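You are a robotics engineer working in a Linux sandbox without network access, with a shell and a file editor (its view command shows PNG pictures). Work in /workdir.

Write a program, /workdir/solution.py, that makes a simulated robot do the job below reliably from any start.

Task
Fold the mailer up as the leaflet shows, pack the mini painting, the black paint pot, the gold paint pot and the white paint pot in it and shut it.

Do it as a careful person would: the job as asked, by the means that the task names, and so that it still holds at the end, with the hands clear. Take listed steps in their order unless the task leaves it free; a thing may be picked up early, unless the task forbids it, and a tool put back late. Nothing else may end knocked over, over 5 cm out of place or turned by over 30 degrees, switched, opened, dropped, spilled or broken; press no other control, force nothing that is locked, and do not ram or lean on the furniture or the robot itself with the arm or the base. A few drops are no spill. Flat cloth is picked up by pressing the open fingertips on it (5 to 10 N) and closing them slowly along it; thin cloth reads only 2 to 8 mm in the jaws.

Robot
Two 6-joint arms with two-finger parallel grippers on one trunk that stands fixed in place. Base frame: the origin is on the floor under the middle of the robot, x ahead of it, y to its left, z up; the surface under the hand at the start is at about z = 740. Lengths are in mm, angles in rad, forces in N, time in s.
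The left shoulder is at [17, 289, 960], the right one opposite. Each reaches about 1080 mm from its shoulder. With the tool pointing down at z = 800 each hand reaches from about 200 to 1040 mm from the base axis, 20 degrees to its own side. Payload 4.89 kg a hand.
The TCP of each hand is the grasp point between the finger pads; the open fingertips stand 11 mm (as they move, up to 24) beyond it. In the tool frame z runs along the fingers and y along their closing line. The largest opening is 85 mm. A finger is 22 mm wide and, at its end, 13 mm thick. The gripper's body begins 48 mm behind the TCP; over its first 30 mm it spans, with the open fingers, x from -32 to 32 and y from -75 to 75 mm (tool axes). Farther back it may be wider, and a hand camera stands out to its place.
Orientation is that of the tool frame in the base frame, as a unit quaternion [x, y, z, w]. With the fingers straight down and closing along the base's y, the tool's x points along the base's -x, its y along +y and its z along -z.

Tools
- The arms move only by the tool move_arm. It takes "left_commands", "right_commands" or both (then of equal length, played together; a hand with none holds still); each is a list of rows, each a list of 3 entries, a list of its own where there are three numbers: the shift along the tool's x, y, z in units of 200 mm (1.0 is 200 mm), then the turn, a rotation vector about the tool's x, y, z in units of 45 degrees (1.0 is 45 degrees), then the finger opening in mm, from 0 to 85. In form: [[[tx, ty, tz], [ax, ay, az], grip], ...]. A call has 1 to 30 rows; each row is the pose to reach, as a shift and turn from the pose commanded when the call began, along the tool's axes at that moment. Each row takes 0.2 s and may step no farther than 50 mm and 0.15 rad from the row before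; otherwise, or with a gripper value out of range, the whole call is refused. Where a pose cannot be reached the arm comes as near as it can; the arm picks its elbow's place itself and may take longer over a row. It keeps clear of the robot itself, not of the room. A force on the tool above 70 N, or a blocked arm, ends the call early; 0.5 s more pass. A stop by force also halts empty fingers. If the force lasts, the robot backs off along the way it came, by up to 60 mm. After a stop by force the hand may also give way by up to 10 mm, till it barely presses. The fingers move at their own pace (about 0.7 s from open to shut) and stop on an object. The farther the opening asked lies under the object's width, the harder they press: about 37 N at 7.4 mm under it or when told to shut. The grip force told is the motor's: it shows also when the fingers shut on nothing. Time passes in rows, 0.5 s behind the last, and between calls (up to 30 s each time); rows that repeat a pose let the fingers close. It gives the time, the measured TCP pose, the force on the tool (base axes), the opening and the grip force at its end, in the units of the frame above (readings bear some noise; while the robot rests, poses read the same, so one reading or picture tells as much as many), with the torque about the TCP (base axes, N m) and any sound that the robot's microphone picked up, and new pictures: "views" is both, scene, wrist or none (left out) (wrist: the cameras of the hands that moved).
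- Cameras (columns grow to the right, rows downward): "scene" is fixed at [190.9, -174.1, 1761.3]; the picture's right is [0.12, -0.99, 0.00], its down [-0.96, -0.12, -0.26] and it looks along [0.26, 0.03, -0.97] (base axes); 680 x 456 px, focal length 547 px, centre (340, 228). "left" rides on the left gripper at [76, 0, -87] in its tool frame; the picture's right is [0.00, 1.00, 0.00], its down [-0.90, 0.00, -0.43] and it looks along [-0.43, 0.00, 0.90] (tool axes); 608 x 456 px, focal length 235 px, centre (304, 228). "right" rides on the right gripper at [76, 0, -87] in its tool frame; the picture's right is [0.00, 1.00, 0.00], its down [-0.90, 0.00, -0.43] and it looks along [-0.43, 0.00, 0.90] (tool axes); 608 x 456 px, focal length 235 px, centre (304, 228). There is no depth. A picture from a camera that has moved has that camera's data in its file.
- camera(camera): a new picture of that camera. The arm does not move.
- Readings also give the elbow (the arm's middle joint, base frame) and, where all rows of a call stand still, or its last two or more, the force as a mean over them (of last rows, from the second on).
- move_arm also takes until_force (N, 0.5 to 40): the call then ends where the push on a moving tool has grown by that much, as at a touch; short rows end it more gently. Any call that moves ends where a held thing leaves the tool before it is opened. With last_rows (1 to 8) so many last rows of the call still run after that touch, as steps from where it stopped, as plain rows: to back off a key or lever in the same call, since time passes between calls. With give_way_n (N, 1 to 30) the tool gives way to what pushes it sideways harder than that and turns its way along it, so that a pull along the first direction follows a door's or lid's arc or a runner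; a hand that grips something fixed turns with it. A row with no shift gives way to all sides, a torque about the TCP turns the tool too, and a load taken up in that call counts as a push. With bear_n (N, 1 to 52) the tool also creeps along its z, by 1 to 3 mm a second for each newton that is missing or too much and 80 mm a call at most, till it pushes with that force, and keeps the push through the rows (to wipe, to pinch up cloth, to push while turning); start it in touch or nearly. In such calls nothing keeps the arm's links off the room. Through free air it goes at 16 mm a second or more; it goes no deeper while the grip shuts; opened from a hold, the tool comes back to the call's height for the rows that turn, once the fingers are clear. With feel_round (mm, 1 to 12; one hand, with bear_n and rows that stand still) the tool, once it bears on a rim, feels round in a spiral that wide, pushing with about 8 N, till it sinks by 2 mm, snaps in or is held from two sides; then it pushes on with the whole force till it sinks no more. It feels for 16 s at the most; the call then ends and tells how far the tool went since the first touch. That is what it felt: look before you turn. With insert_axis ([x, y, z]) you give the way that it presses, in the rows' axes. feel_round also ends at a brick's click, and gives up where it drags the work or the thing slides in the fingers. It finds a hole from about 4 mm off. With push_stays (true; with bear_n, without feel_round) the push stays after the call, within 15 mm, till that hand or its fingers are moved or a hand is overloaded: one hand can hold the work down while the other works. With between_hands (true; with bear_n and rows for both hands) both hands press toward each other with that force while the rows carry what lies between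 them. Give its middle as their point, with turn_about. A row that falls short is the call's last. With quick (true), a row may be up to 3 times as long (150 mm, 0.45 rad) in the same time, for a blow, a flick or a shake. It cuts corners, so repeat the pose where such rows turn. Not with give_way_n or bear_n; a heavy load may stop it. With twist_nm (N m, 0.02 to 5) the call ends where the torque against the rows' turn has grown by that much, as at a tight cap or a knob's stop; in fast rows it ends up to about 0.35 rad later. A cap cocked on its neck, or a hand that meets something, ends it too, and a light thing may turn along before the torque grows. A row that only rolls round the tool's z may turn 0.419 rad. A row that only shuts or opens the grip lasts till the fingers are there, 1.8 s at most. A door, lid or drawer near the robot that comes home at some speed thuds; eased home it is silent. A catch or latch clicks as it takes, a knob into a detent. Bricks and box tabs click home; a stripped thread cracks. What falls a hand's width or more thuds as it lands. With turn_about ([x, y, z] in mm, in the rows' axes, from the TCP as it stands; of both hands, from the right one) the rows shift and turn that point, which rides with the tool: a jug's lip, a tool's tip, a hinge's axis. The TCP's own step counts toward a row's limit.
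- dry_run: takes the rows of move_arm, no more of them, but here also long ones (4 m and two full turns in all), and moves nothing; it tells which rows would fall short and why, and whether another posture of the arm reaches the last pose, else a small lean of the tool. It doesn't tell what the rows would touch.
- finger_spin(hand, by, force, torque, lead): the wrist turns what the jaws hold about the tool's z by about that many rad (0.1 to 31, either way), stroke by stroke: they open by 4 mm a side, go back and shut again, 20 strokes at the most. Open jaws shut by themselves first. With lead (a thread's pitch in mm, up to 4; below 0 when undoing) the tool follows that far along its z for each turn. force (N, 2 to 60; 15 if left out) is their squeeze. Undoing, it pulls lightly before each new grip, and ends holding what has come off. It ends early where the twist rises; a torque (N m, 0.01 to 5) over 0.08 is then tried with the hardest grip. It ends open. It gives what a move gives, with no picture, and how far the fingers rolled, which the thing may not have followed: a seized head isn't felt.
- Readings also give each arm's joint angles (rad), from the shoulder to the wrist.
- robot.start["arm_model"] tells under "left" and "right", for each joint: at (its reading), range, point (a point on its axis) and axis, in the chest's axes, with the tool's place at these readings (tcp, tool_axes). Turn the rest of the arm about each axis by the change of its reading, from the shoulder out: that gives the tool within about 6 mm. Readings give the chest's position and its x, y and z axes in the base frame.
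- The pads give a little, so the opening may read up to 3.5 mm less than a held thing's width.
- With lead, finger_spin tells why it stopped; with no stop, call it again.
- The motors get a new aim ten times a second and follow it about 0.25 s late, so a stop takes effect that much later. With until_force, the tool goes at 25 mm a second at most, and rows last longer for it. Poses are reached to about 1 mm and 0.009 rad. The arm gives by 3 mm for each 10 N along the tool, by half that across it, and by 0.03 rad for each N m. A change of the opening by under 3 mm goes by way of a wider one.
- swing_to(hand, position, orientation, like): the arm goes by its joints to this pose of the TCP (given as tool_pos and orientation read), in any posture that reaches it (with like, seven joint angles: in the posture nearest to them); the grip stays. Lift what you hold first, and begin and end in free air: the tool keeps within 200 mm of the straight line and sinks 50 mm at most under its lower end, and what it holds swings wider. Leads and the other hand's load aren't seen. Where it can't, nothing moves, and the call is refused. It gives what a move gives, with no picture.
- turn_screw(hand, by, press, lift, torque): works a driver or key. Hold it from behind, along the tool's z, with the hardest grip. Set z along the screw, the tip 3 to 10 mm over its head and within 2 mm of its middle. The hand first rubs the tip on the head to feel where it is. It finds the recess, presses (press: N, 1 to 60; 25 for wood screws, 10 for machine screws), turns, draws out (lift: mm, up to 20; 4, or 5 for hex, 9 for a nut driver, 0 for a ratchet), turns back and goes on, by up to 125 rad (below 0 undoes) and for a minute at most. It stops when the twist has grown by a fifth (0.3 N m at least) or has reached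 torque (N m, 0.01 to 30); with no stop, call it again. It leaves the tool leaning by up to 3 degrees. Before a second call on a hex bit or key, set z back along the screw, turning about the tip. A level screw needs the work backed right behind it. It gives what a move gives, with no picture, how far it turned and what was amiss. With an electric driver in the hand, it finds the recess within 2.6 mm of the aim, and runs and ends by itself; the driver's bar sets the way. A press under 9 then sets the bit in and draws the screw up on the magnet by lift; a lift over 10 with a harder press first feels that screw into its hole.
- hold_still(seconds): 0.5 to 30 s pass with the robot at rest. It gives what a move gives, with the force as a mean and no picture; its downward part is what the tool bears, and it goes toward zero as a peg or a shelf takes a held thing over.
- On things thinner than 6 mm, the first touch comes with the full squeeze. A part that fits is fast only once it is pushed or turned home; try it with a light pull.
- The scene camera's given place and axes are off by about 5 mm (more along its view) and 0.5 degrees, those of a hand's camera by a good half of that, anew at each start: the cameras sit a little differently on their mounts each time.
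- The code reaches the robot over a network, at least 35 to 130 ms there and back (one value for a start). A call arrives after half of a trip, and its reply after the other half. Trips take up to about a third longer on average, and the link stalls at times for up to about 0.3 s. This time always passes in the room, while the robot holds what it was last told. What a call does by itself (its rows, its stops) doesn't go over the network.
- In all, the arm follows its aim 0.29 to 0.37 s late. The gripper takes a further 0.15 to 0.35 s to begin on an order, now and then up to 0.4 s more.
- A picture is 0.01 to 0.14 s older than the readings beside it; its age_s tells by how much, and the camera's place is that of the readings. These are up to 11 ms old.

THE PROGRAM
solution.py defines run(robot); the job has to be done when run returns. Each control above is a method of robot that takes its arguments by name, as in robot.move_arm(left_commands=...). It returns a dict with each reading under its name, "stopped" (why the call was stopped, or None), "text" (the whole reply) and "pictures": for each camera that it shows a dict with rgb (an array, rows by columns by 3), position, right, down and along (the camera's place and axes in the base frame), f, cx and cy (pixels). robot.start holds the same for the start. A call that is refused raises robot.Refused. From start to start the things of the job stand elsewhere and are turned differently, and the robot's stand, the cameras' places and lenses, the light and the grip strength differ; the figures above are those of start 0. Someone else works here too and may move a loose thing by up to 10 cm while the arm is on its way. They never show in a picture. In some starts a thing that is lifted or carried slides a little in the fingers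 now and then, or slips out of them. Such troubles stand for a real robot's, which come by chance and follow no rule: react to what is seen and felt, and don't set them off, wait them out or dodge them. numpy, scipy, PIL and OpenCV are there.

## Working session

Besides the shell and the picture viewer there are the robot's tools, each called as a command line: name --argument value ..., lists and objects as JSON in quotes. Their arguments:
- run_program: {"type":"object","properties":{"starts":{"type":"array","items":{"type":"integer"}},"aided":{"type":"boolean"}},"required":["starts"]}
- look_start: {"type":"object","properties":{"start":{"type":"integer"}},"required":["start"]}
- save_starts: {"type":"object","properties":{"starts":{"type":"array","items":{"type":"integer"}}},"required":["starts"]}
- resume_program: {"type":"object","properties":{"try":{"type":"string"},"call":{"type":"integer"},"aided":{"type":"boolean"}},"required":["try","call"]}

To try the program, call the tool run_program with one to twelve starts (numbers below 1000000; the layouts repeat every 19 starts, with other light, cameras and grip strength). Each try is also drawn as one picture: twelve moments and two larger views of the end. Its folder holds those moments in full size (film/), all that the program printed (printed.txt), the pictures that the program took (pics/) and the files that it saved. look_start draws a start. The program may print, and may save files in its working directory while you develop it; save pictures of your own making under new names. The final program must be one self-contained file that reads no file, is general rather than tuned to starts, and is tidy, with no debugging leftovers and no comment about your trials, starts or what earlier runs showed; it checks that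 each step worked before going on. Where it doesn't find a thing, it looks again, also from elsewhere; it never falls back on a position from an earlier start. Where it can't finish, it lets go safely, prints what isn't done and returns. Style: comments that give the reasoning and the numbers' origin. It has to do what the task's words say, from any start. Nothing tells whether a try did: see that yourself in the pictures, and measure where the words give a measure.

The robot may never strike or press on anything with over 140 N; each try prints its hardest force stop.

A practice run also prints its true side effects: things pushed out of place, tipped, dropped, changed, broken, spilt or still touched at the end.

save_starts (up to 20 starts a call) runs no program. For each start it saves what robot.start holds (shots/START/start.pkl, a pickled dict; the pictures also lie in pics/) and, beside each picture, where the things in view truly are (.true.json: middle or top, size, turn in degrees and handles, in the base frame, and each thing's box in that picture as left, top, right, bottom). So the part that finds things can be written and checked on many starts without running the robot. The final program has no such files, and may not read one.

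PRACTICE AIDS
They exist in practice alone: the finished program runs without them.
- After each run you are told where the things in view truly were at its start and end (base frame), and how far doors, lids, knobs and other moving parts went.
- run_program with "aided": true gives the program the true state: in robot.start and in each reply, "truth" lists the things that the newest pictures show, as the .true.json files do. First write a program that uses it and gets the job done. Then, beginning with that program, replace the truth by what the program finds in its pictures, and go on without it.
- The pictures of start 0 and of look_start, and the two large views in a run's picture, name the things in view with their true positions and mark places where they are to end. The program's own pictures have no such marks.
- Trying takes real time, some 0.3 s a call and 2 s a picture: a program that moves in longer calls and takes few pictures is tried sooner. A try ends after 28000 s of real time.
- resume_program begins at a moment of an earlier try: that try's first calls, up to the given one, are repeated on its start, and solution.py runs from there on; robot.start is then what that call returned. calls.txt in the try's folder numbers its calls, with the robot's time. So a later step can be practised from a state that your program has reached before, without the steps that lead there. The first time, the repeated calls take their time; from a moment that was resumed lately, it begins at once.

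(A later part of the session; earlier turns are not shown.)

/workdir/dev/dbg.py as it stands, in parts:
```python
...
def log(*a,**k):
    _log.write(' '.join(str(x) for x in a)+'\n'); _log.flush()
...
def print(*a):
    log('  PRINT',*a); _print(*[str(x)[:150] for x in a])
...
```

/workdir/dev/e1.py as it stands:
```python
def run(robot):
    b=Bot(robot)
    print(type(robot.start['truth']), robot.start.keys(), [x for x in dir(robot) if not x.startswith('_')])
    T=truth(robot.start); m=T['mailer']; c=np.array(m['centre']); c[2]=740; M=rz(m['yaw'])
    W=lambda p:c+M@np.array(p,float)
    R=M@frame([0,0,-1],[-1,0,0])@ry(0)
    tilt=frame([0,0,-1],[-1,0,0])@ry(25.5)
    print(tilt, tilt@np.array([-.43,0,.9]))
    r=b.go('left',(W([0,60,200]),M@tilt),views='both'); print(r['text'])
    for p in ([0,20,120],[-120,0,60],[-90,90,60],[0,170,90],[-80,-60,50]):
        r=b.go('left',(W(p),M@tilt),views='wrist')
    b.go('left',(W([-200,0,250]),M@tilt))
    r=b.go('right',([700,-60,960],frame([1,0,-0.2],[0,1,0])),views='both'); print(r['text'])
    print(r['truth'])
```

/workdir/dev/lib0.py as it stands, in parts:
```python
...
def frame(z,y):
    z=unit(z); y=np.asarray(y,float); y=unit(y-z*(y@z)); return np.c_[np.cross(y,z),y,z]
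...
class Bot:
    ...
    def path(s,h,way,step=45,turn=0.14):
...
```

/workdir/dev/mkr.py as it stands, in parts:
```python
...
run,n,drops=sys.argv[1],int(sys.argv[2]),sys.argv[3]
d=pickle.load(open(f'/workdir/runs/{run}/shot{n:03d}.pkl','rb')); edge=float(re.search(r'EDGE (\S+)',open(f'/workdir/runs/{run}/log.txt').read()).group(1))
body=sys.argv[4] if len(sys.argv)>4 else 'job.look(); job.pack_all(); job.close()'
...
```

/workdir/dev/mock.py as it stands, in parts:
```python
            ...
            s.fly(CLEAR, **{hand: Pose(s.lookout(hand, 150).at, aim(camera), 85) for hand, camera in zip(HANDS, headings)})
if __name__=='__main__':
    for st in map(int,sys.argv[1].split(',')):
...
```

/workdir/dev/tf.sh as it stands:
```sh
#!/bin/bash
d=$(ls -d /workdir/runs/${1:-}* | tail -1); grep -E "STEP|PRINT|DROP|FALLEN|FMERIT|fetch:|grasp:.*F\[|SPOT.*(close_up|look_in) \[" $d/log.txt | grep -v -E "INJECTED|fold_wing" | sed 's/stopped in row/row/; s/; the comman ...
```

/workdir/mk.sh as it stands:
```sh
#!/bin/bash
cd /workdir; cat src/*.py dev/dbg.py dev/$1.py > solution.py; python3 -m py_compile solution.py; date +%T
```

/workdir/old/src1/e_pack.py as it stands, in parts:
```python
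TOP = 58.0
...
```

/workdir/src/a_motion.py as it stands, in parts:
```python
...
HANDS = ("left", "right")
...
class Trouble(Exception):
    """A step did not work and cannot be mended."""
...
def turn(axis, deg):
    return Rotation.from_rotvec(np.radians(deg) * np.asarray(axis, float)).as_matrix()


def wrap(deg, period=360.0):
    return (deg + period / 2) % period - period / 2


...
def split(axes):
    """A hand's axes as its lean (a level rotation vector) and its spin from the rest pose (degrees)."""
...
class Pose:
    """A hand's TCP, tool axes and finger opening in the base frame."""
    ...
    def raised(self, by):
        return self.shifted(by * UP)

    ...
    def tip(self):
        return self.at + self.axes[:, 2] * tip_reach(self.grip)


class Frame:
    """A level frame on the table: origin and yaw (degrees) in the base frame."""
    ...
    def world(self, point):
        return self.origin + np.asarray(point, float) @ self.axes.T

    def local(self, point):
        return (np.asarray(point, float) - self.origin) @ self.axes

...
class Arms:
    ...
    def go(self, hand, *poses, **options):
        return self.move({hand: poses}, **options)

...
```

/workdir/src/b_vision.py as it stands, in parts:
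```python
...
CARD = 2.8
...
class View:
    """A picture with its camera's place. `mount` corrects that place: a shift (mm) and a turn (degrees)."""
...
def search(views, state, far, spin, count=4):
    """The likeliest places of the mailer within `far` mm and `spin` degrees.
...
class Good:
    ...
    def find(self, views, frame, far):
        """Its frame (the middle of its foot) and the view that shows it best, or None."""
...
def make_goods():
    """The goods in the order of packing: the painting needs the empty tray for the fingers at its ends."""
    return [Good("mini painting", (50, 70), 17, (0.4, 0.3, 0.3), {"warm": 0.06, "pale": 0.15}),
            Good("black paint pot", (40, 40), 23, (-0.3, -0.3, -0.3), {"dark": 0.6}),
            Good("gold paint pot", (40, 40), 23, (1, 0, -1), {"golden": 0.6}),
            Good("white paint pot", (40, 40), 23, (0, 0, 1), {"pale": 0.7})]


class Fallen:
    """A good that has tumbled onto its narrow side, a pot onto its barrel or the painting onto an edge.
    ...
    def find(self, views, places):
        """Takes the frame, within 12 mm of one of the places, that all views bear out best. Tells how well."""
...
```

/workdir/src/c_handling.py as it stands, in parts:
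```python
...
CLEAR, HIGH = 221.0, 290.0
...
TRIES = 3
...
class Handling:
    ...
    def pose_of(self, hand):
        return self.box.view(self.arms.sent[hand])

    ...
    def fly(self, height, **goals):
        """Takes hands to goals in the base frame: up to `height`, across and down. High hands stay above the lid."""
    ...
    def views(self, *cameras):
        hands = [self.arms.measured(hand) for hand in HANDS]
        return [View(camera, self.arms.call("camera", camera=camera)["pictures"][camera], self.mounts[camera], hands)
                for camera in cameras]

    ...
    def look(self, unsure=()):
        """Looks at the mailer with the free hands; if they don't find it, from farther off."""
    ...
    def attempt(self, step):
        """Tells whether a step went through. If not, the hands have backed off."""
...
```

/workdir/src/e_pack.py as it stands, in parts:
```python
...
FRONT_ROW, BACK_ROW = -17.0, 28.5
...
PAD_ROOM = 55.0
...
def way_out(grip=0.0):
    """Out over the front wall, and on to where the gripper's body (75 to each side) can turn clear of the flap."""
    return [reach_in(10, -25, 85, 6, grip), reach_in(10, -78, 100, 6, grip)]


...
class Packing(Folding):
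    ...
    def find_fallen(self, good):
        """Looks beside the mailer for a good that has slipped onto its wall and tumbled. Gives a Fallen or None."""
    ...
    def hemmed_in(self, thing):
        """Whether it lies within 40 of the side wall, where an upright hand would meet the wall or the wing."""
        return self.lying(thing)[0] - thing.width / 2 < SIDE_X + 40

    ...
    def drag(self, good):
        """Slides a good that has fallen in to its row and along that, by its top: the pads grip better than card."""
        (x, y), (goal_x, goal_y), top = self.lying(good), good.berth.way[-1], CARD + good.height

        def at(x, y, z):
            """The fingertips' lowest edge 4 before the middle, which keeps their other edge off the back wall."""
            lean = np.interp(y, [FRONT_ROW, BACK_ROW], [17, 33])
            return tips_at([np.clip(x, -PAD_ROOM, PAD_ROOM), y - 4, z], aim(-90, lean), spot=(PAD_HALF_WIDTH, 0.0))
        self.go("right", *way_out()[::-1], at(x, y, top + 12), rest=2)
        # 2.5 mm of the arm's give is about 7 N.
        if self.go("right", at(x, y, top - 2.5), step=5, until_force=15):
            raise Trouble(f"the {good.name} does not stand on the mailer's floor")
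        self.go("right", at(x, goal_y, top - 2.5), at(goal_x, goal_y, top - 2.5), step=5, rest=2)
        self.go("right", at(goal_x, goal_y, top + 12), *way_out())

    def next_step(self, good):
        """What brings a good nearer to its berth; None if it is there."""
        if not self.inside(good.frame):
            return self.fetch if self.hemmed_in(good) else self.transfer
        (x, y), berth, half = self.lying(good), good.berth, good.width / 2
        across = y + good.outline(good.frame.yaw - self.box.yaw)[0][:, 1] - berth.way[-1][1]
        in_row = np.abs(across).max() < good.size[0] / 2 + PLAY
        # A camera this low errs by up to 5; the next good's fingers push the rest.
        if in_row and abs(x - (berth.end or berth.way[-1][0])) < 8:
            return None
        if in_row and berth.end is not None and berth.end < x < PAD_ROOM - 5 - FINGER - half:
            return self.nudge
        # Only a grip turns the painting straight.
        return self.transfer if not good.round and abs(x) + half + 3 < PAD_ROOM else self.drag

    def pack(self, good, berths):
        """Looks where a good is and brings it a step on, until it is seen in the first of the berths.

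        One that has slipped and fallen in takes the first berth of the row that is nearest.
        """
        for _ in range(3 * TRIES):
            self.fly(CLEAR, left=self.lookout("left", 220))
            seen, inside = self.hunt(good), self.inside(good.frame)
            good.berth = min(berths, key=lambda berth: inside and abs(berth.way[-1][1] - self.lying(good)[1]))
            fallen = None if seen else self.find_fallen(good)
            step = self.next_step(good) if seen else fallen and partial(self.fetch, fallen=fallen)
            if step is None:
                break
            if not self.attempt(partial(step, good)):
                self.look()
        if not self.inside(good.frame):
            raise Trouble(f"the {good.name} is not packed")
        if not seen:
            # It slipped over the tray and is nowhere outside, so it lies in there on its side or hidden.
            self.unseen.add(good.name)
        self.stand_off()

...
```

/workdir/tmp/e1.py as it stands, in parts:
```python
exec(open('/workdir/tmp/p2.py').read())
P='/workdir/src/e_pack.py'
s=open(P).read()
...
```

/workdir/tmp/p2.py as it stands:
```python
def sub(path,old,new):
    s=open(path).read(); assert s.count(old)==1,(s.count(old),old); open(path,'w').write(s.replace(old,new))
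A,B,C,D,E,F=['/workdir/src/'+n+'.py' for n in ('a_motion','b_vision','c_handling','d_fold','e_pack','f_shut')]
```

View /workdir/tmp/a.png

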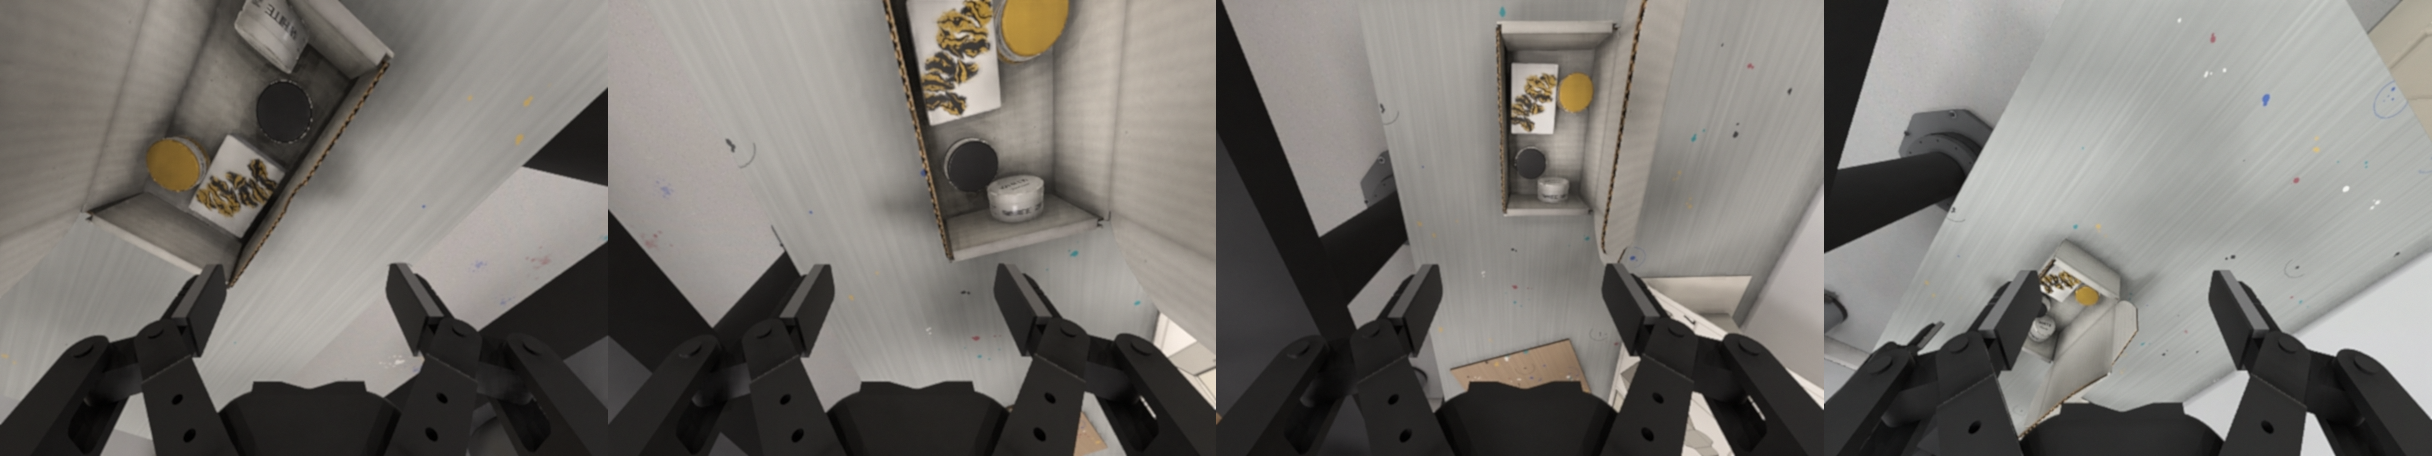

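```bash
cd /workdir && cat tmp/show.py; ls tmp/*.py | head -80; cat src/*.py > tmp/lib.py
```

```text
import sys,pickle,cv2,numpy as np
ims=[]
for a in sys.argv[2:]:
    run,n,cam=a.split(':'); d=pickle.load(open(f'/workdir/runs/{run}/shot{int(n):03d}.pkl','rb')); ims.append(cv2.imdecode(d['pics'][cam]['png'],1))
cv2.imwrite(sys.argv[1],np.hstack(ims))
tmp/bias.py
tmp/c1.py
tmp/e1.py
tmp/g1.py
tmp/l1.py
tmp/lastin.py
tmp/p1.py
tmp/p2.py
tmp/s1.py
tmp/show.py
tmp/t1.py
tmp/t2.py
tmp/t3.py
tmp/t4.py
tmp/t5.py
tmp/t6.py
tmp/t7.py
tmp/t8.py
tmp/unused.py
tmp/v1.py
tmp/v2.py
```

```bash
cd /workdir && cat > tmp/t9.py <<'EOF'
import sys,pickle,glob,os
sys.path.insert(0,'/workdir/tmp')
from lib import *
def load(run,n,cam='right'):
    d=pickle.load(open(f'/workdir/runs/{run}/shot{n:03d}.pkl','rb')); p=dict(d['pics'][cam]); p['rgb']=cv2.imdecode(p['png'],1)[...,::-1]
    hands=[Pose(*d['hands'][h]) for h in HANDS]
    return View(cam,p,d['mounts'][cam],hands),d
if __name__=='__main__':
    run=sys.argv[1]; ns=[int(a) for a in sys.argv[2].split(',')]
    V=[load(run,n) for n in ns]; d=V[-1][1]; box=Frame(*d['box']); views=[v for v,_ in V]
    for n,t in d['truth'].items():
        if 'paint' in n: print(n,box.local(t['centre']).round(),t['tilt'])
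    g=make_goods()[3]
    places=box.world([[x,y,CARD] for x,y in product(range(-60,73,24),range(-24,25,24))])
    for use in ([0],[1],[2],[1,2],[0,1,2]):
        if max(use)>=len(views): continue
        f=Fallen(g,40,40); s=f.find([views[k] for k in use],places); print(use,round(s,2),box.local(f.frame.origin).round(),round(wrap(f.frame.yaw-box.yaw,180)))
        f=Fallen(g,40,40); s=f.find([views[k] for k in use],places[box.local(places)[:,0]<30]); print('     left part',round(s,2),box.local(f.frame.origin).round(),round(wrap(f.frame.yaw-box.yaw,180)))
EOF
python3 tmp/t9.py 064_start109 42,43,44
```

```text
mini painting [-32. -19.  11.] 0
black paint pot [ 37. -21.  15.] 180
gold paint pot [-40.  27.  15.] 180
white paint pot [70.  9. 22.] 88
[0] 0.78 [-36.  25.   3.] -40
     left part 0.78 [-36.  25.   3.] -40
[1] 0.69 [ 35. -19.   3.] 28
     left part 0.77 [-17. -31.   3.] 88
[2] 0.8 [-17.  -7.   3.] -88
     left part 0.8 [-17.  -7.   3.] -88
[1, 2] 0.81 [-17. -32.   3.] -86
     left part 0.81 [-17. -32.   3.] -86
[0, 1, 2] 0.75 [-16. -31.   3.] 88
     left part 0.75 [-16. -31.   3.] 88
```

```bash
cd /workdir && cat > tmp/e2.py <<'EOF'
exec(open('/workdir/tmp/p2.py').read())
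P='/workdir/src/e_pack.py'
sub(P,'''    def next_step(self, good):
''','''    def rake(self):
        """Topples what has tumbled in and stands on its side, where it would block the wing or a berth.

        The fingertips come down by the right wall, on it or to just above the goods that lie flat, and draw left.
        """
        for y in (0, -24, 24):
            at = partial(reach_in, y=y, lean=np.interp(y, [FRONT_ROW, BACK_ROW], [6, 22]), cant=10)
            self.go("right", *way_out()[::-1], at(66, z=75), rest=1)
            self.go("right", at(66, z=35), step=5, until_force=6)
            self.go("right", at(20, z=self.pose_of("right").tip[2] - 2), step=5, until_force=12)
            self.go("right", self.pose_of("right").raised(25), *way_out())

    def next_step(self, good):
''')
sub(P,'''            fallen = None if seen else self.find_fallen(good)
            step = self.next_step(good) if seen else fallen and partial(self.fetch, fallen=fallen)
            if step is None:
                break
            if not self.attempt(partial(step, good)):
                self.look()
''','''            if seen:
                step = self.next_step(good)
            elif fallen := self.find_fallen(good):
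                step = partial(self.fetch, good, fallen)
            else:
                step = rakes.pop() if inside and rakes else None
            if step is None:
                break
            if not self.attempt(step):
                self.look()
''')
sub(P,'''        for _ in range(3 * TRIES):
            self.fly(CLEAR, left''','''        rakes = [self.rake] * 2
        for _ in range(3 * TRIES):
            self.fly(CLEAR, left''')
sub(P,'''            return self.fetch if self.hemmed_in(good) else self.transfer
''','''            return partial(self.fetch if self.hemmed_in(good) else self.transfer, good)
''')
sub(P,'''            return self.nudge
''','''            return partial(self.nudge, good)
''')
sub(P,'''        return self.transfer if not good.round and abs(x) + half + 3 < PAD_ROOM else self.drag
''','''        return partial(self.transfer if not good.round and abs(x) + half + 3 < PAD_ROOM else self.drag, good)
''')
EOF
python3 tmp/e2.py; python3 --version; python3 dev/mkr.py 050_start109 23 "{'mini':[(66,-17,72)],'blac':[(73,-17,72)],'gold':[(70,-17,72)],'whit':[(72,-17,72)]}" "each(job,['mini','blac','gold','whit']); job.look_in(job.goods[0]); job.stand_off(); job.look(); job.close()" && ./mk.sh r1; sed -i 's/fetch:/fetch:|rake:/' dev/tf.sh
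```

```text
Python 3.13.15
20:52:04
```

resume_program --try "050_start109" --call 195 --aided true

```text
start 109: the program ran to its end; ended at 1406 s after 535 calls; force stops 0; side effects: none; picture: runs/065_start109/film.png
truly, at the start (base frame, mm): mailer middle [460.0, 235.0, 741.0], turned -98.0 degrees; mini painting middle [484.0, -221.0, 754.0], turned -65.0 degrees; mailer inside top [464.0, 234.0, 743.0], turned -98.0 degrees; black paint pot middle [394.0, -153.0, 758.0], turned -77.0 degrees; gold paint pot middle [467.0, -126.0, 758.0], turned -68.0 degrees; white paint pot middle [540.0, -98.0, 758.0], turned -59.0 degrees; mailer leaflet middle [774.0, -95.0, 873.0], turned -88.0 degrees; mailer left lid wing middle [630.0, 310.0, 741.0], turned to 0.0 degrees (shut 90.0, open 0.0); mailer tuck flap middle [688.0, 201.0, 741.0], turned to -0.0 degrees (shut 90.0, open 0.0); mailer lid middle [615.0, 212.0, 741.0], turned to -0.0 degrees (shut 90.0, open 0.0); small goods board middle [487.0, -172.0, 743.0], turned -69.0 degrees; mailer left back ear middle [553.0, 332.0, 741.0], turned to 0.0 degrees (shut 90.0, open 0.0); mailer back wall middle [538.0, 223.0, 741.0], turned to -0.0 degrees (shut 90.0, open 0.0); mailer right lid wing middle [601.0, 114.0, 741.0], turned to 0.0 degrees (shut 90.0, open 0.0); mailer left outer wall middle [477.0, 352.0, 741.0], turned to -0.0 degrees (shut 90.0, open 0.0); mailer left wall top middle [482.0, 383.0, 741.0], turned to -0.0 degrees (shut 90.0, open 0.0)
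truly, at the end (base frame, mm): mailer left wall top middle [512.0, 425.0, 797.0], turned to 81.8 degrees (shut 90.0, open 0.0); mailer right wall top middle [512.0, 249.0, 797.0], turned to 87.3 degrees (shut 90.0, open 0.0); mailer right lid wing middle [513.0, 257.0, 774.0], turned to 89.0 degrees (shut 90.0, open 0.0); mailer left lid wing middle [513.0, 416.0, 774.0], turned to 91.7 degrees (shut 90.0, open 0.0); mailer right outer wall middle [513.0, 246.0, 769.0], turned to 89.5 degrees (shut 90.0, open 0.0); mailer left outer wall middle [512.0, 428.0, 769.0], turned to 89.5 degrees (shut 90.0, open 0.0); mailer left inner wall middle [512.0, 421.0, 771.0], turned to 97.4 degrees (shut 90.0, open 0.0); mailer right inner wall middle [512.0, 253.0, 770.0], turned to 92.0 degrees (shut 90.0, open 0.0); mailer lid middle [512.0, 337.0, 794.0], turned to 91.3 degrees (shut 90.0, open 0.0); mailer front wall middle [460.0, 337.0, 769.0], turned to 89.0 degrees (shut 90.0, open 0.0); mailer tuck flap middle [463.0, 337.0, 768.0], turned to 88.3 degrees (shut 90.0, open 0.0); mailer back wall middle [563.0, 337.0, 769.0], turned to 91.4 degrees (shut 90.0, open 0.0); small goods board middle [487.0, -172.0, 743.0], turned -69.0 degrees; mailer leaflet middle [774.0, -95.0, 873.0], turned -88.0 degrees
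truly, parts that move: mailer left lid wing turns from 90 (shut) to 0 (open) degrees: 0 at the start, 0 to 156.1 on the way, 91.7 at the end; mailer tuck flap turns from 90 (shut) to 0 (open) degrees: -0 at the start, -0 to 115.7 on the way, 88.3 at the end; mailer lid turns from 90 (shut) to 0 (open) degrees: -0 at the start, -0 to 91.3 on the way, 91.3 at the end; mailer left back ear turns from 90 (shut) to 0 (open) degrees: 0 at the start, 0 to 89.4 on the way, 89.4 at the end; mailer back wall turns from 90 (shut) to 0 (open) degrees: -0 at the start, -0 to 91.4 on the way, 91.4 at the end; mailer right lid wing turns from 90 (shut) to 0 (open) degrees: 0 at the start, 0 to 156.3 on the way, 89 at the end; mailer left outer wall turns from 90 (shut) to 0 (open) degrees: -0 at the start, -0 to 89.6 on the way, 89.5 at the end; mailer left wall top turns from 90 (shut) to 0 (open) degrees: -0 at the start, -0 to 81.8 on the way, 81.8 at the end
Setback: INJECTED DROP.
Setback: INJECTED DROP.
Setback: INJECTED DROP.
Setback: INJECTED DROP.
Setback: the white paint pot does not stand on the mailer's floor.
Setback: the white paint pot does not stand on the mailer's floor.
Setback: the white paint pot does not stand on the mailer's floor.
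Setback: the white paint pot does not stand on the mailer's floor.
Setback: the white paint pot does not stand on the mailer's floor.
Setback: the white paint pot does not stand on the mailer's floor.
Setback: the white paint pot does not stand on the mailer's floor.
Setback: the white paint pot does not stand on the mailer's floor.
DONE
```

```bash
cd /workdir && bash dev/tf.sh 065 170; grep -E "drag:" runs/065_start109/log.txt | head -12 | cut -c1-200
```

```text
  SPOT 4 mini close_up [558.6 -29.5   6. ] 25 err[0.4 0.5 0. ] 0 
  STEP transfer mini
  DROP mini (66, -17, 72)
   FMERIT 70x50 0.49
   FMERIT 50x70 0.44
  FALLEN 15 mini none true[ 58.9 -24.9  36. ] 90 t55
  STEP rake
528s #58 rake:1521  | r[66  1 75] g0.0
529s #59 rake:1522  | r[66  1 72] g0.0
532s #60 rake:1523  | r[21 -1 71] g0.0
533s #61 rake:1524  | r[  9 -79 100] g0.0
535s #62 rake:1521  | r[ 68 -23  76] g0.0
536s #63 rake:1522  | r[ 67 -23  71] g0.0
539s #64 rake:1523 mini@[ 35 -24  38]0t94 | r[ 19 -23  74] g0.0 F[-1  2 10]
541s #65 rake:1524 mini@[ 37 -24  38]0t90 | r[ 10 -81  99] g0.0
543s #66 rake:1521 mini@[ 46 -17  43]2t76 | r[65 24 77] g0.0 F[1 0 2]
544s #67 rake:1522  | r[65 24 77] g0.0 F[1 0 2]
547s #68 rake:1523 mini@[ 38 -24  38]1t90 | r[20 23 75] g0.0
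549s #69 rake:1524  | r[  9 -79  99] g0.0
   FMERIT 70x50 0.47
   FMERIT 50x70 0.46
  FALLEN 24 mini none true[ 38.2 -25.7  38. ] 91 t90
  STEP rake
616s #99 rake:1521 mini@[ 47 -20  41]2t77 | r[66  0 79] g0.0 F[ 1 -2  8]
617s #100 rake:1522  | r[65  0 79] g0.0
620s #101 rake:1523 mini@[ 24 -20  41]2t113 | r[20  0 79] g0.0 F[-2 -1  6]
622s #102 rake:1524 mini@[ -8 -24  11]-2t180 | r[ 11 -77  98] g0.0
624s #103 rake:1521  | r[ 66 -22  75] g0.0
626s #104 rake:1522  | r[ 67 -23  34] g0.0
629s #105 rake:1523  | r[ 21 -24  32] g0.0
630s #106 rake:1524  | r[ 11 -78 100] g0.0
632s #107 rake:1521  | r[66 23 74] g0.0
635s #108 rake:1522  | r[67 24 35] g0.0
638s #109 rake:1523  | r[20 24 32] g0.0
640s #110 rake:1524  | r[ 11 -78 100] g0.0
  SPOT 25 mini look_in [ -7.5 -23.5   2.8] -89 err[ 2.  -0.5 -0.2] 3 
  STEP transfer mini
  SPOT 26 mini look_in [ -8.  -18.    2.8] -90 err[ 1.4 -0.9 -0.2] 1 
  STEP nudge mini
  SPOT 27 mini look_in [-29.4 -18.6   2.8] -90 err[ 1.  -0.4 -0.2] 0 
  SPOT 28 blac close_up [ 497. -114.    6.] err[ 0.9 -0.5  0. ] 
  STEP transfer blac
  DROP blac (73, -17, 72)
  SPOT 31 blac look_in [34.   2.1  2.8] err[ 3.4  0.9 -0.2] 
  STEP drag blac
  SPOT 33 blac look_in [ 37.1 -21.2   2.8] err[ 2.8  0.4 -0.2] 
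  SPOT 34 gold close_up [470.6 -38.7   6. ] err[ 1.4 -1.   0. ] 
  STEP transfer gold
  DROP gold (70, -17, 72)
   FMERIT 40x40 0.35
  FALLEN 45 gold none true[62.7 14.  22. ] 149 t87
  STEP rake
842s #220 rake:1521  | r[66 -1 74] g0.0
844s #221 rake:1522 gold@[62 15 22]52t87 | r[65  0 40] g0.0
847s #222 rake:1523 gold@[62 15 22]62t87 | r[21  0 38] g0.0
849s #223 rake:1524  | r[ 12 -78 100] g0.0
850s #224 rake:1521  | r[ 66 -25  76] g0.0
853s #225 rake:1522  | r[ 66 -25  35] g0.0
856s #226 rake:1523  | r[ 21 -25  33] g0.0
857s #227 rake:1524  | r[ 10 -77 101] g0.0
860s #228 rake:1521  | r[67 25 75] g0.0
862s #229 rake:1522 gold@[62 15 22]58t87 | r[66 23 47] g0.0
864s #230 rake:1523 gold@[62 15 22]64t87 | r[20 24 46] g0.0
866s #231 rake:1524  | r[  9 -78 101] g0.0
   FMERIT 40x40 0.36
  FALLEN 54 gold none true[62.8 13.8 22. ] 154 t87
  STEP rake
916s #261 rake:1521  | r[66  1 74] g0.0
919s #262 rake:1522 gold@[62 15 22]58t87 | r[66 -1 40] g0.0
922s #263 rake:1523 gold@[62 15 22]62t87 | r[20  2 37] g0.0
923s #264 rake:1524  | r[  9 -76 101] g0.0
925s #265 rake:1521  | r[ 65 -23  76] g0.0
928s #266 rake:1522  | r[ 66 -23  35] g0.0
930s #267 rake:1523  | r[ 21 -23  33] g0.0
932s #268 rake:1524  | r[  9 -76 100] g0.0
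934s #269 rake:1521  | r[66 26 76] g0.0
936s #270 rake:1522 gold@[62 15 22]57t87 | r[66 25 47] g0.0
939s #271 rake:1523 gold@[57 15 22]-74t87 | r[21 24 45] g0.0
941s #272 rake:1524  | r[ 10 -77 100] g0.0
   FMERIT 40x40 0.35
  FALLEN 63 gold none true[57.8 13.9 22. ] 16 t87
  SPOT 64 whit close_up [441.2  32.3   6. ] err[ 1.4 -0.5  0. ] 
  STEP transfer whit
  DROP whit (72, -17, 72)
  SPOT 68 whit look_in [ 65.1 -19.8   2.8] err[ 5.  -1.4  4.8] WRONG 
  STEP drag whit
  PRINT Setback: the white paint pot does not stand on the mailer's floor.
  SPOT 71 whit look_in [ 64.5 -19.3   2.8] err[ 5.7 -1.2  4.8] WRONG 
  STEP drag whit
  PRINT Setback: the white paint pot does not stand on the mailer's floor.
  SPOT 74 whit look_in [ 64.  -18.5   2.8] err[ 5.6 -0.5  4.8] WRONG 
  STEP drag whit
  PRINT Setback: the white paint pot does not stand on the mailer's floor.
  SPOT 77 whit look_in [ 63.5 -18.1   2.8] err[ 5.8 -0.   4.8] WRONG 
  STEP drag whit
  PRINT Setback: the white paint pot does not stand on the mailer's floor.
  SPOT 80 whit look_in [ 63.  -18.5   2.8] err[5.5 0.7 4.8] WRONG 
  STEP drag whit
  PRINT Setback: the white paint pot does not stand on the mailer's floor.
  SPOT 83 whit look_in [ 64.  -18.6   2.8] err[ 5.4 -0.7  4.8] WRONG 
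  STEP drag whit
  PRINT Setback: the white paint pot does not stand on the mailer's floor.
  SPOT 86 whit look_in [ 63.  -18.6   2.8] err[5.5 0.  4.8] WRONG 
  STEP drag whit
  PRINT Setback: the white paint pot does not stand on the mailer's floor.
  SPOT 89 whit look_in [ 62.5 -18.1   2.8] err[5.1 1.2 4.8] WRONG 
  STEP drag whit
  PRINT Setback: the white paint pot does not stand on the mailer's floor.
  SPOT 91 mini look_in [-31.  -19.    2.8] 90 err[ 0.1  0.3 -0.2] 0 
  STEP shut
  PRINT DONE
740s #162 drag:1507  | r[36  9 43] g0.0
741s #163 drag:1509  | r[35  8 30] g0.0 F[ 1 -1  4]
743s #164 drag:1511 blac@[ 36 -22  15]54t180 | r[ 36 -13  29] g0.0 F[-2  0  5]
745s #165 drag:1512  | r[  9 -79  98] g0.0
1040s #329 drag:1507  | r[ 55 -13  43] g0.0 F[ 0 -1  3]
1041s #330 drag:1509  | r[ 55 -13  44] g0.0
1069s #345 drag:1507 mail@[509 337 741]-90t0 mini@[-31 -18  11]0t180 blac@[ 25 -19  15]62t180 gold@[50 10 22]-85t87 whit@[ 63 -23  22]-92t87 | r[ 55 -13  43] g0.0 F[0 0 6]
1070s #346 drag:1509  | r[ 55 -13  43] g0.0 F[0 0 2]
1098s #361 drag:1507  | r[ 53 -12  43] g0.0 F[ 0 -1  2]
1099s #362 drag:1509  | r[ 54 -13  43] g0.0
1127s #377 drag:1507  | r[ 55 -13  43] g0.0
1128s #378 drag:1509  | r[ 54 -13  44] g0.0
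```

```bash
cd /workdir && cat > tmp/e3.py <<'EOF'
exec(open('/workdir/tmp/p2.py').read())
P='/workdir/src/e_pack.py'
sub(P,'''            self.go("right", *way_out()[::-1], at(66, z=75), rest=1)
            self.go("right", at(66, z=35), step=5, until_force=6)
            self.go("right", at(20, z=self.pose_of("right").tip[2] - 2), step=5, until_force=12)
            self.go("right", self.pose_of("right").raised(25), *way_out())
''','''            self.go("right", *way_out()[::-1], at(66, z=82), rest=1)
            self.go("right", at(66, z=34), step=5, until_force=6)
            z = max(34, self.pose_of("right").tip[2] - 6)
            self.go("right", at(64, z=z), at(15, z=z), step=5, until_force=25)
            self.go("right", self.pose_of("right").raised(25), *way_out())
''')
sub(P,'''            raise Trouble(f"the {good.name} does not stand on the mailer's floor")
        self.go("right", at(x, goal_y, top - 2.5), at(goal_x, goal_y, top - 2.5), step=5, rest=2)
        self.go("right", at(goal_x, goal_y, top + 12), *way_out())
''','''            self.go("right", at(x, y, TOP))
            self.rake()
        else:
            self.go("right", at(x, goal_y, top - 2.5), at(goal_x, goal_y, top - 2.5), step=5, rest=2)
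            self.go("right", at(goal_x, goal_y, top + 12), *way_out())
''')
sub(P,'''        self.go("right", *way_out()[::-1], at(x, y, top + 12), rest=2)
        # 2.5 mm of the arm's give is about 7 N.
''','''        self.go("right", *way_out()[::-1], at(x, y, TOP), rest=2)
        # 2.5 mm of the arm's give is about 7 N. A harder touch shows that it does not lie flat.
''')
EOF
python3 tmp/e3.py; python3 dev/mkr.py 050_start109 23 "{'mini':[(62,-17,72)],'blac':[(70,-17,72)],'gold':[(70,-17,72)],'whit':[(72,-17,72)]}" "each(job,['mini','blac','gold','whit']); job.look_in(job.goods[0]); job.stand_off(); job.look(); job.close()" && ./mk.sh r1
```

```text
21:08:13
```

resume_program --try "050_start109" --call 195 --aided true

```text
start 109: the program ran to its end; ended at 2029 s after 924 calls; force stops 0; side effects: kit gold on the floor; picture: runs/066_start109/film.png
truly, at the start (base frame, mm): mailer middle [460.0, 235.0, 741.0], turned -98.0 degrees; mini painting middle [484.0, -221.0, 754.0], turned -65.0 degrees; mailer inside top [464.0, 234.0, 743.0], turned -98.0 degrees; black paint pot middle [394.0, -153.0, 758.0], turned -77.0 degrees; gold paint pot middle [467.0, -126.0, 758.0], turned -68.0 degrees; white paint pot middle [540.0, -98.0, 758.0], turned -59.0 degrees; mailer leaflet middle [774.0, -95.0, 873.0], turned -88.0 degrees; mailer left lid wing middle [630.0, 310.0, 741.0], turned to 0.0 degrees (shut 90.0, open 0.0); mailer tuck flap middle [688.0, 201.0, 741.0], turned to -0.0 degrees (shut 90.0, open 0.0); mailer lid middle [615.0, 212.0, 741.0], turned to -0.0 degrees (shut 90.0, open 0.0); small goods board middle [487.0, -172.0, 743.0], turned -69.0 degrees; mailer left back ear middle [553.0, 332.0, 741.0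], turned to 0.0 degrees (shut 90.0, open 0.0); mailer back wall middle [538.0, 223.0, 741.0], turned to -0.0 degrees (shut 90.0, open 0.0); mailer right lid wing middle [601.0, 114.0, 741.0], turned to 0.0 degrees (shut 90.0, open 0.0); mailer left outer wall middle [477.0, 352.0, 741.0], turned to -0.0 degrees (shut 90.0, open 0.0); mailer left wall top middle [482.0, 383.0, 741.0], turned to -0.0 degrees (shut 90.0, open 0.0)
truly, at the end (base frame, mm): mailer middle [510.0, 440.0, 741.0], turned -99.0 degrees; mini painting middle [486.0, 398.0, 751.0], turned -9.0 degrees; black paint pot middle [465.0, 195.0, 752.0], turned 39.0 degrees; white paint pot middle [461.0, 238.0, 759.0], turned -63.0 degrees; mailer right wall top middle [496.0, 353.0, 797.0], turned to 89.3 degrees (shut 90.0, open 0.0); mailer left wall top middle [523.0, 527.0, 797.0], turned to 81.8 degrees (shut 90.0, open 0.0); mailer right lid wing middle [495.0, 362.0, 786.0], turned to 91.7 degrees (shut 90.0, open 0.0); mailer left lid wing middle [519.0, 518.0, 786.0], turned to 91.1 degrees (shut 90.0, open 0.0); mailer right outer wall middle [495.0, 350.0, 769.0], turned to 89.5 degrees (shut 90.0, open 0.0); mailer left outer wall middle [524.0, 530.0, 769.0], turned to 89.5 degrees (shut 90.0, open 0.0); mailer left inner wall middle [523.0, 523.0, 771.0], turned to 97.4 degrees (shut 90.0, open 0.0); mailer lid middle [511.0, 440.0, 806.0], turned to 78.3 degrees (shut 90.0, open 0.0); mailer tuck flap middle [462.0, 447.0, 791.0], turned to 99.0 degrees (shut 90.0, open 0.0); mailer front wall middle [459.0, 448.0, 769.0], turned to 89.5 degrees (shut 90.0, open 0.0); mailer back wall middle [560.0, 432.0, 769.0], turned to 90.9 degrees (shut 90.0, open 0.0)
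truly, parts that move: mailer left lid wing turns from 90 (shut) to 0 (open) degrees: 0 at the start, 0 to 156.3 on the way, 91.1 at the end; mailer tuck flap turns from 90 (shut) to 0 (open) degrees: -0 at the start, -0 to 118.4 on the way, 99 at the end; mailer lid turns from 90 (shut) to 0 (open) degrees: -0 at the start, -0 to 78.7 on the way, 78.3 at the end; mailer left back ear turns from 90 (shut) to 0 (open) degrees: 0 at the start, 0 to 89.4 on the way, 89.4 at the end; mailer back wall turns from 90 (shut) to 0 (open) degrees: -0 at the start, -0 to 91.4 on the way, 90.9 at the end; mailer right lid wing turns from 90 (shut) to 0 (open) degrees: 0 at the start, 0 to 156.5 on the way, 91.7 at the end; mailer left outer wall turns from 90 (shut) to 0 (open) degrees: -0 at the start, -0 to 89.5 on the way, 89.5 at the end; mailer left wall top turns from 90 (shut) to 0 (open) degrees: -0 at the start, -0 to 81.8 on the way, 81.8 at the end
he right hand cannot back off: right hand out of reach, approached as far as the arm can: row 1 (row 1: the arm would meet the other arm; short by 20
Setback: right hand out of reach, approached as far as the arm can: row 5 (row 5: the arm would meet the other arm; short by 5.0 mm and 0.0 rad).
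The right hand cannot back off: right hand out of reach, approached as far as the arm can: row 1 (row 1: the arm would meet the other arm; short by 19
Setback: right hand out of reach, approached as far as the arm can: row 1 (row 1: the arm would meet the other arm; short by 9.0 mm and 0.0 rad).
The right hand cannot back off: right hand out of reach, approached as far as the arm can: row 1 (row 1: the arm would meet the other arm; short by 18
Setback: right hand out of reach, approached as far as the arm can: row 13 (row 13: joint 3 at its end (1 is at the shoulder); short by 12.0 mm and 0.
Setback: right hand out of reach, approached as far as the arm can: row 13 (row 13: joint 3 at its end (1 is at the shoulder); short by 6.0 mm and 0.0
Setback: right hand out of reach, approached as far as the arm can: row 13 (row 13: joint 3 at its end (1 is at the shoulder); short by 6.0 mm and 0.0
Setback: right hand out of reach, approached as far as the arm can: row 13 (row 13: joint 3 at its end (1 is at the shoulder); short by 6.0 mm and 0.0
Setback: right hand out of reach, approached as far as the arm can: row 4 (row 4: the arm would meet the other arm; short by 25.0 mm and 0.0 rad).
The right hand cannot back off: right hand out of reach, approached as far as the arm can: row 1 (row 1: the arm would meet the other arm; short by 20
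FAILED the gold paint pot is not packed
Setback: right hand out of reach, approached as far as the arm can: row 1 (row 1: the arm would meet the other arm; short by 7.0 mm and 0.0 rad).
The right hand cannot back off: right hand out of reach, approached as far as the arm can: row 1 (row 1: the arm would meet the other arm; short by 19
Setback: the white paint pot has moved.
Setback: the white paint pot has moved.
Setback: the white paint pot has moved.
Setback: the white paint pot has moved.
Setback: the white paint pot has moved.
Setback: the white paint pot has moved.
Setback: the white paint pot has moved.
Setback: the white paint pot has moved.
FAILED the white paint pot is not packed
Setback: something is in the lid's way.
Setback: something is in the lid's way.
Setback: something is in the lid's way.
Not done the lid does not stay shut
```

```bash
cd /workdir && bash dev/tf.sh 066 190 | head -70
```

```text
  SPOT 4 mini close_up [559.1 -29.6   6. ] 25 err[0.4 0.  0. ] 0 
  STEP transfer mini
  DROP mini (62, -17, 72)
  SPOT 9 mini look_in [ 62.5 -17.8   2.8] -90 err[-0.7 -6.7 -0.2] 0 WRONG 
  STEP drag mini
489s #42 rake:1523  | r[67  1 82] g0.1
491s #43 rake:1524  | r[66  0 65] g0.1
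494s #44 rake:1526  | r[15 -1 59] g0.1
496s #45 rake:1527  | r[ 11 -78  98] g0.1
498s #46 rake:1523  | r[ 67 -24  82] g0.1
500s #47 rake:1524 mail@[507 335 741]-89t0 | r[ 66 -24  63] g0.1
503s #48 rake:1526  | r[ 16 -25  56] g0.1
505s #49 rake:1527  | r[ 12 -77  98] g0.1
507s #50 rake:1523  | r[66 23 82] g0.1
510s #51 rake:1524 mail@[502 331 741]-91t0 mini@[ 54 -17  35]-1t51 | r[67 23 34] g0.1
513s #52 rake:1526  | r[15 24 34] g0.1
514s #53 rake:1527  | r[ 11 -78 101] g0.1
  SPOT 12 mini look_in [ 62.3 -16.9   2.8] 88 err[ 0.6 -6.2 -0.2] -2 WRONG 
  STEP drag mini
547s #70 rake:1523  | r[67  0 81] g0.0
549s #71 rake:1524  | r[66  0 69] g0.0
552s #72 rake:1526  | r[17  0 64] g0.0
554s #73 rake:1527  | r[ 10 -78 101] g0.0
555s #74 rake:1523  | r[ 68 -25  84] g0.0
557s #75 rake:1524 mail@[499 325 741]-91t0 mini@[ 56 -16  35]-1t50 | r[ 68 -23  67] g0.0
560s #76 rake:1526  | r[ 14 -25  61] g0.0
562s #77 rake:1527  | r[  9 -78 100] g0.0
564s #78 rake:1523  | r[64 23 82] g0.0
567s #79 rake:1524 mail@[494 321 741]-92t0 mini@[ 56 -17  35]-2t50 | r[65 24 34] g0.0
570s #80 rake:1526  | r[14 24 34] g0.0
572s #81 rake:1527  | r[  9 -79 100] g0.0
   FMERIT 70x50 0.50
   FMERIT 50x70 0.48
  FALLEN 21 mini none true[ 55.8 -18.1  35. ] 90 t50
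  STEP rake
640s #111 rake:1523  | r[66  1 83] g0.0
641s #112 rake:1524  | r[66  1 70] g0.0
644s #113 rake:1526 mail@[495 371 741]-92t0 mini@[ 56 -17  35]-2t50 | r[16  0 70] g0.0 F[ 5  1 13]
646s #114 rake:1527  | r[ 11 -78  99] g0.0
648s #115 rake:1523  | r[ 65 -25  82] g0.0
651s #116 rake:1524 mini@[ 45 -17  12]-2t0 | r[ 64 -25  36] g0.0 F[-2  1  4]
654s #117 rake:1526 mail@[505 412 741]-99t0 mini@[ 44 -18  11]-9t0 | r[ 15 -25  34] g0.0
655s #118 rake:1527  | r[ 10 -79  99] g0.0
658s #119 rake:1523  | r[67 23 82] g0.0
660s #120 rake:1524  | r[66 22 33] g0.0
663s #121 rake:1526 mail@[507 438 741]-99t0 mini@[ 44 -17  11]-9t0 | r[16 24 34] g0.0
665s #122 rake:1527  | r[ 11 -78  99] g0.0
  SPOT 23 mini look_in [ 45.9 -17.2   2.8] 89 err[ 0.9 -0.8 -0.2] -1 
  STEP drag mini
  PRINT Setback: right hand out of reach, approached as far as the arm can: row 9 (row 9: the arm would meet the other arm; short by 3.0 mm and 0.105 rad).
  PRINT The right hand cannot back off: right hand out of reach, approached as far as the arm can: row 1 (row 1: the arm would meet the other arm; short by 16.0 mm and 0.0 rad)
  SPOT 26 mini look_in [ 44.9 -17.4   2.8] 89 err[ 0.6 -0.3 -0.2] -1 
  STEP drag mini
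  PRINT Setback: right hand out of reach, approached as far as the arm can: row 15 (row 15: joint 3 at its end (1 is at the shoulder); short by 4.0 mm and 0.07 rad).
  SPOT 29 mini look_in [ 45.5 -17.8   2.8] 88 err[ 0.6 -0.6 -0.2] -2 
  STEP drag mini
  PRINT Setback: right hand out of reach, approached as far as the arm can: row 15 (row 15: joint 3 at its end (1 is at the shoulder); short by 6.0 mm and 0.122 rad).
  SPOT 32 mini look_in [ 45.5 -17.8   2.8] 88 err[ 0.6 -0.6 -0.2] -2 
  STEP drag mini
  PRINT Setback: right hand out of reach, approached as far as the arm can: row 15 (row 15: joint 3 at its end (1 is at the shoulder); short by 4.0 mm and 0.07 rad).
  SPOT 35 mini look_in [ 46.  -17.7   2.8] 89 err[ 0.5 -0.9 -0.2] -1 
  STEP drag mini
  PRINT Setback: right hand out of reach, approached as far as the arm can: row 15 (row 15: joint 3 at its end (1 is at the shoulder); short by 6.0 mm and 0.122 rad).
  SPOT 37 blac close_up [602.7 -15.7   6. ] err[ 0.9 -1.   0. ] 
  STEP transfer blac
  PRINT Setback: right hand out of reach, approached as far as the arm can: row 1 (row 1: the arm would meet the other arm; short by 4.0 mm and 0.0 rad).
  PRINT The right hand cannot back off: right hand out of reach, approached as far as the arm can: row 1 (row 1: the arm would meet the other arm; short by 19.0 mm and 0.0 rad)
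  SPOT 40 blac close_up [151.7 -13.8   0. ] err[ 2.1 -0.3  0. ] 
  STEP transfer blac
  PRINT Setback: right hand out of reach, approached as far as the arm can: row 2 (row 2: the arm would meet the other arm; short by 7.0 mm and 0.0 rad).
```

```bash
cd /workdir && cat > tmp/moved.py <<'EOF'
import glob,pickle,sys,numpy as np,re
for run in sorted(sum([glob.glob(f'/workdir/runs/{a}_*') for a in sys.argv[1:]],[])):
    L=open(run+'/log.txt').read().splitlines(); out=[]
    last=None; step=None
    for l in L:
        if 'STEP' in l: step=l.split('STEP')[1].strip()
        m=re.search(r'mail@\[\s*(-?\d+)\s+(-?\d+)\s+\d+\](-?\d+)',l)
        if m:
            p=np.array([float(m[1]),float(m[2])])
            if last is not None and np.linalg.norm(p-last)>15 and not (step or '').startswith('carry'): out.append(f'mailer {np.linalg.norm(p-last):.0f} in {step}')
            last=p
        if 'PRINT Setback' in l: out.append(step+': '+l.split('Setback:')[1][:60])
    first={}; 
    for f in sorted(glob.glob(run+'/shot*.pkl')):
        d=pickle.load(open(f,'rb'))
        for n,t in d['truth'].items():
            if 'paint' in n:
                c=np.array(t['centre'])
                if n in first and abs(c[2]-first[n][2])<1 and np.linalg.norm(c-first[n])>8: out.append(f'{n[:4]} moved {np.linalg.norm(c-first[n]):.0f} by {d["tag"]}'); first[n]=c
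                first.setdefault(n,c)
    print(run[-12:],out)
EOF
python3 tmp/moved.py 050 054 059
```

```text
050_start100 ['mailer 82 in None', 'mailer 84 in None']
050_start101 ['mailer 140 in None', 'mailer 75 in None']Traceback (most recent call last):
  File "/workdir/tmp/moved.py", line 12, in <module>
    if 'PRINT Setback' in l: out.append(step+': '+l.split('Setback:')[1][:60])
                                        ~~~~^~~~~
TypeError: unsupported operand type(s) for +: 'NoneType' and 'str'
```

```bash
cd /workdir && sed -i 's/last=None; step=None/last=None; step=""/' tmp/moved.py && python3 tmp/moved.py 050 054 059
```

```text
050_start100 ['mailer 82 in ', 'mailer 84 in ']
050_start101 ['mailer 140 in ', 'mailer 75 in ']
050_start102 ['mailer 100 in ', 'mailer 75 in ', ':  stopped in row 14 (right hand): the held thing left the too']
050_start103 ['mailer 106 in ', 'mailer 72 in ']
050_start104 ['mailer 125 in ', 'mailer 77 in ', ':  the gold paint pot is not in the fingers.', 'gold moved 60 by look<pack']
050_start105 ['mailer 140 in ', 'mailer 76 in ']
050_start106 ['mailer 87 in ', 'mailer 117 in ']
050_start107 ['mailer 69 in ', 'mailer 74 in ']
050_start108 ['mailer 43 in ', 'mailer 75 in ', ':  the white paint pot is not in the fingers.', 'whit moved 64 by look<pack']
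050_start109 ['mailer 100 in ', 'mailer 77 in ']
050_start110 ['mailer 101 in ', 'mailer 77 in ']
050_start111 ['mailer 82 in ', 'mailer 75 in ', ':  stopped in row 8 (right hand): the held thing left the tool']
054_start112 []
054_start113 ['transfer mini:  the mini painting has moved.', 'mini moved 60 by pick<transfer']
054_start114 []
054_start115 ['roll_in -1:  the inner wall did not come down beside the outer one.', 'transfer blac:  the black paint pot has moved.', 'blac moved 56 by pick<transfer']
054_start116 ['transfer blac:  stopped in row 15 (right hand): the held thing left the too']
054_start117 []
054_start118 []
054_start119 []
054_start120 ['transfer blac:  stopped in row 8 (right hand): the held thing left the tool']
054_start121 []
054_start122 []
054_start123 ['transfer mini:  stopped in row 15 (right hand): the held thing left the too', 'transfer blac:  the fingers landed on something beside the black paint pot.', 'blac moved 52 by look<pack']
059_start124 ['transfer mini:  stopped in row 12 (right hand): the held thing left the too']
059_start125 ['transfer gold:  stopped in row 13 (right hand): the held thing left the too', 'gold moved 152 by look<pack']
059_start126 []
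059_start127 []
059_start128 []
059_start129 []
059_start130 []
059_start131 ['transfer whit:  the white paint pot is not in the fingers.', 'whit moved 80 by look<pack']
059_start132 []
059_start133 []
059_start134 []
059_start135 []
```

```bash
cd /workdir && cp -r src old/src8_rake && cp old/src7/*.py src/ && python3 tmp/e1.py && cat src/*.py > tmp/lib.py && grep -l FALLEN runs/06[1-6]*/log.txt && cat > tmp/t10.py <<'EOF'
import re,glob
from t9 import *
goods={g.name[:4]:g for g in make_goods()}
for log in sorted(glob.glob('/workdir/runs/06[1-5]*/log.txt')):
    run=log.split('/')[-2]
    for l in open(log):
        m=re.search(r'FALLEN (\d+) (\w+) (.*)',l)
        if not m or m[2]!='mini': continue
        n=int(m[1]); V=[load(run,k) for k in (n-1,n)]; views=[v for v,_ in V]; d=V[-1][1]; box=Frame(*d['box']); g=goods[m[2]]
        places=box.world([[x,y,0] for x,y in product(range(108,330,24),range(-120,121,24))])
        print(run,l.strip())
        for size,lean in (((50,70),0),((70,50),0),((50,70),20),((50,70),35)):
            f=Fallen(g,*size); c=f.corners-[0,0,size[1]/2]; c=c@turn([0,1,0],lean).T; c[:,2]-=c[:,2].min(); f.corners=c
            s=f.find(views,places); print('    ',size,lean,round(s,2),box.local(f.frame.origin).round(),round(wrap(f.frame.yaw-box.yaw)))
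EOF
cd tmp && python3 t10.py
```

```text
runs/061_start109/log.txt
runs/062_start109/log.txt
runs/063_start109/log.txt
runs/064_start109/log.txt
runs/065_start109/log.txt
runs/066_start109/log.txt
061_start109 FALLEN 17 mini 50x70 [120.5 -19.6   0. ] -12 true[112.1 -19.4  36. ] 89 t67
     (50, 70) 0 0.64 [121. -20.   0.] 168
     (70, 50) 0 0.57 [107. -25.   0.] 128
     (50, 70) 20 0.9 [113. -18.   0.] -178
     (50, 70) 35 0.79 [113. -17.   0.] 178
061_start109 FALLEN 28 mini none true[204.  -33.2   8. ] 4 t180
     (50, 70) 0 0.46 [218. -41.   0.] 178
     (70, 50) 0 0.51 [97. 10.  0.] 180
     (50, 70) 20 0.48 [218. -41.   0.] -176
     (50, 70) 35 0.65 [205. -40.   0.] 90
063_start109 FALLEN 17 mini 50x70 [116.5 -16.6   0. ] -4 true[110.9 -15.2  36. ] 87 t69
     (50, 70) 0 0.69 [117. -17.   0.] 176
     (70, 50) 0 0.61 [105. -22.   0.] 144
     (50, 70) 20 0.91 [112. -14.   0.] 180
     (50, 70) 35 0.72 [113. -14.   0.] 178
064_start109 FALLEN 15 mini 50x70 [115.6 -16.1   0. ] -0 true[110.8 -18.4  36. ] 90 t68
     (50, 70) 0 0.64 [116. -16.   0.] 180
     (70, 50) 0 0.61 [106. -12.   0.] -132
     (50, 70) 20 0.92 [112. -16.   0.] -178
     (50, 70) 35 0.75 [113. -16.   0.] 178
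065_start109 FALLEN 15 mini none true[ 58.9 -24.9  36. ] 90 t55
     (50, 70) 0 0.44 [100. -30.   0.] 176
     (70, 50) 0 0.49 [96. 10.  0.] -180
     (50, 70) 20 0.42 [330.  99.   0.] 96
     (50, 70) 35 0.42 [330.  98.   0.] 86
065_start109 FALLEN 24 mini none true[ 38.2 -25.7  38. ] 91 t90
     (50, 70) 0 0.46 [332. 106.   0.] 88
     (70, 50) 0 0.47 [97. 16.  0.] 178
     (50, 70) 20 0.44 [328.  97.   0.] 98
     (50, 70) 35 0.41 [329.  97.   0.] 88
```

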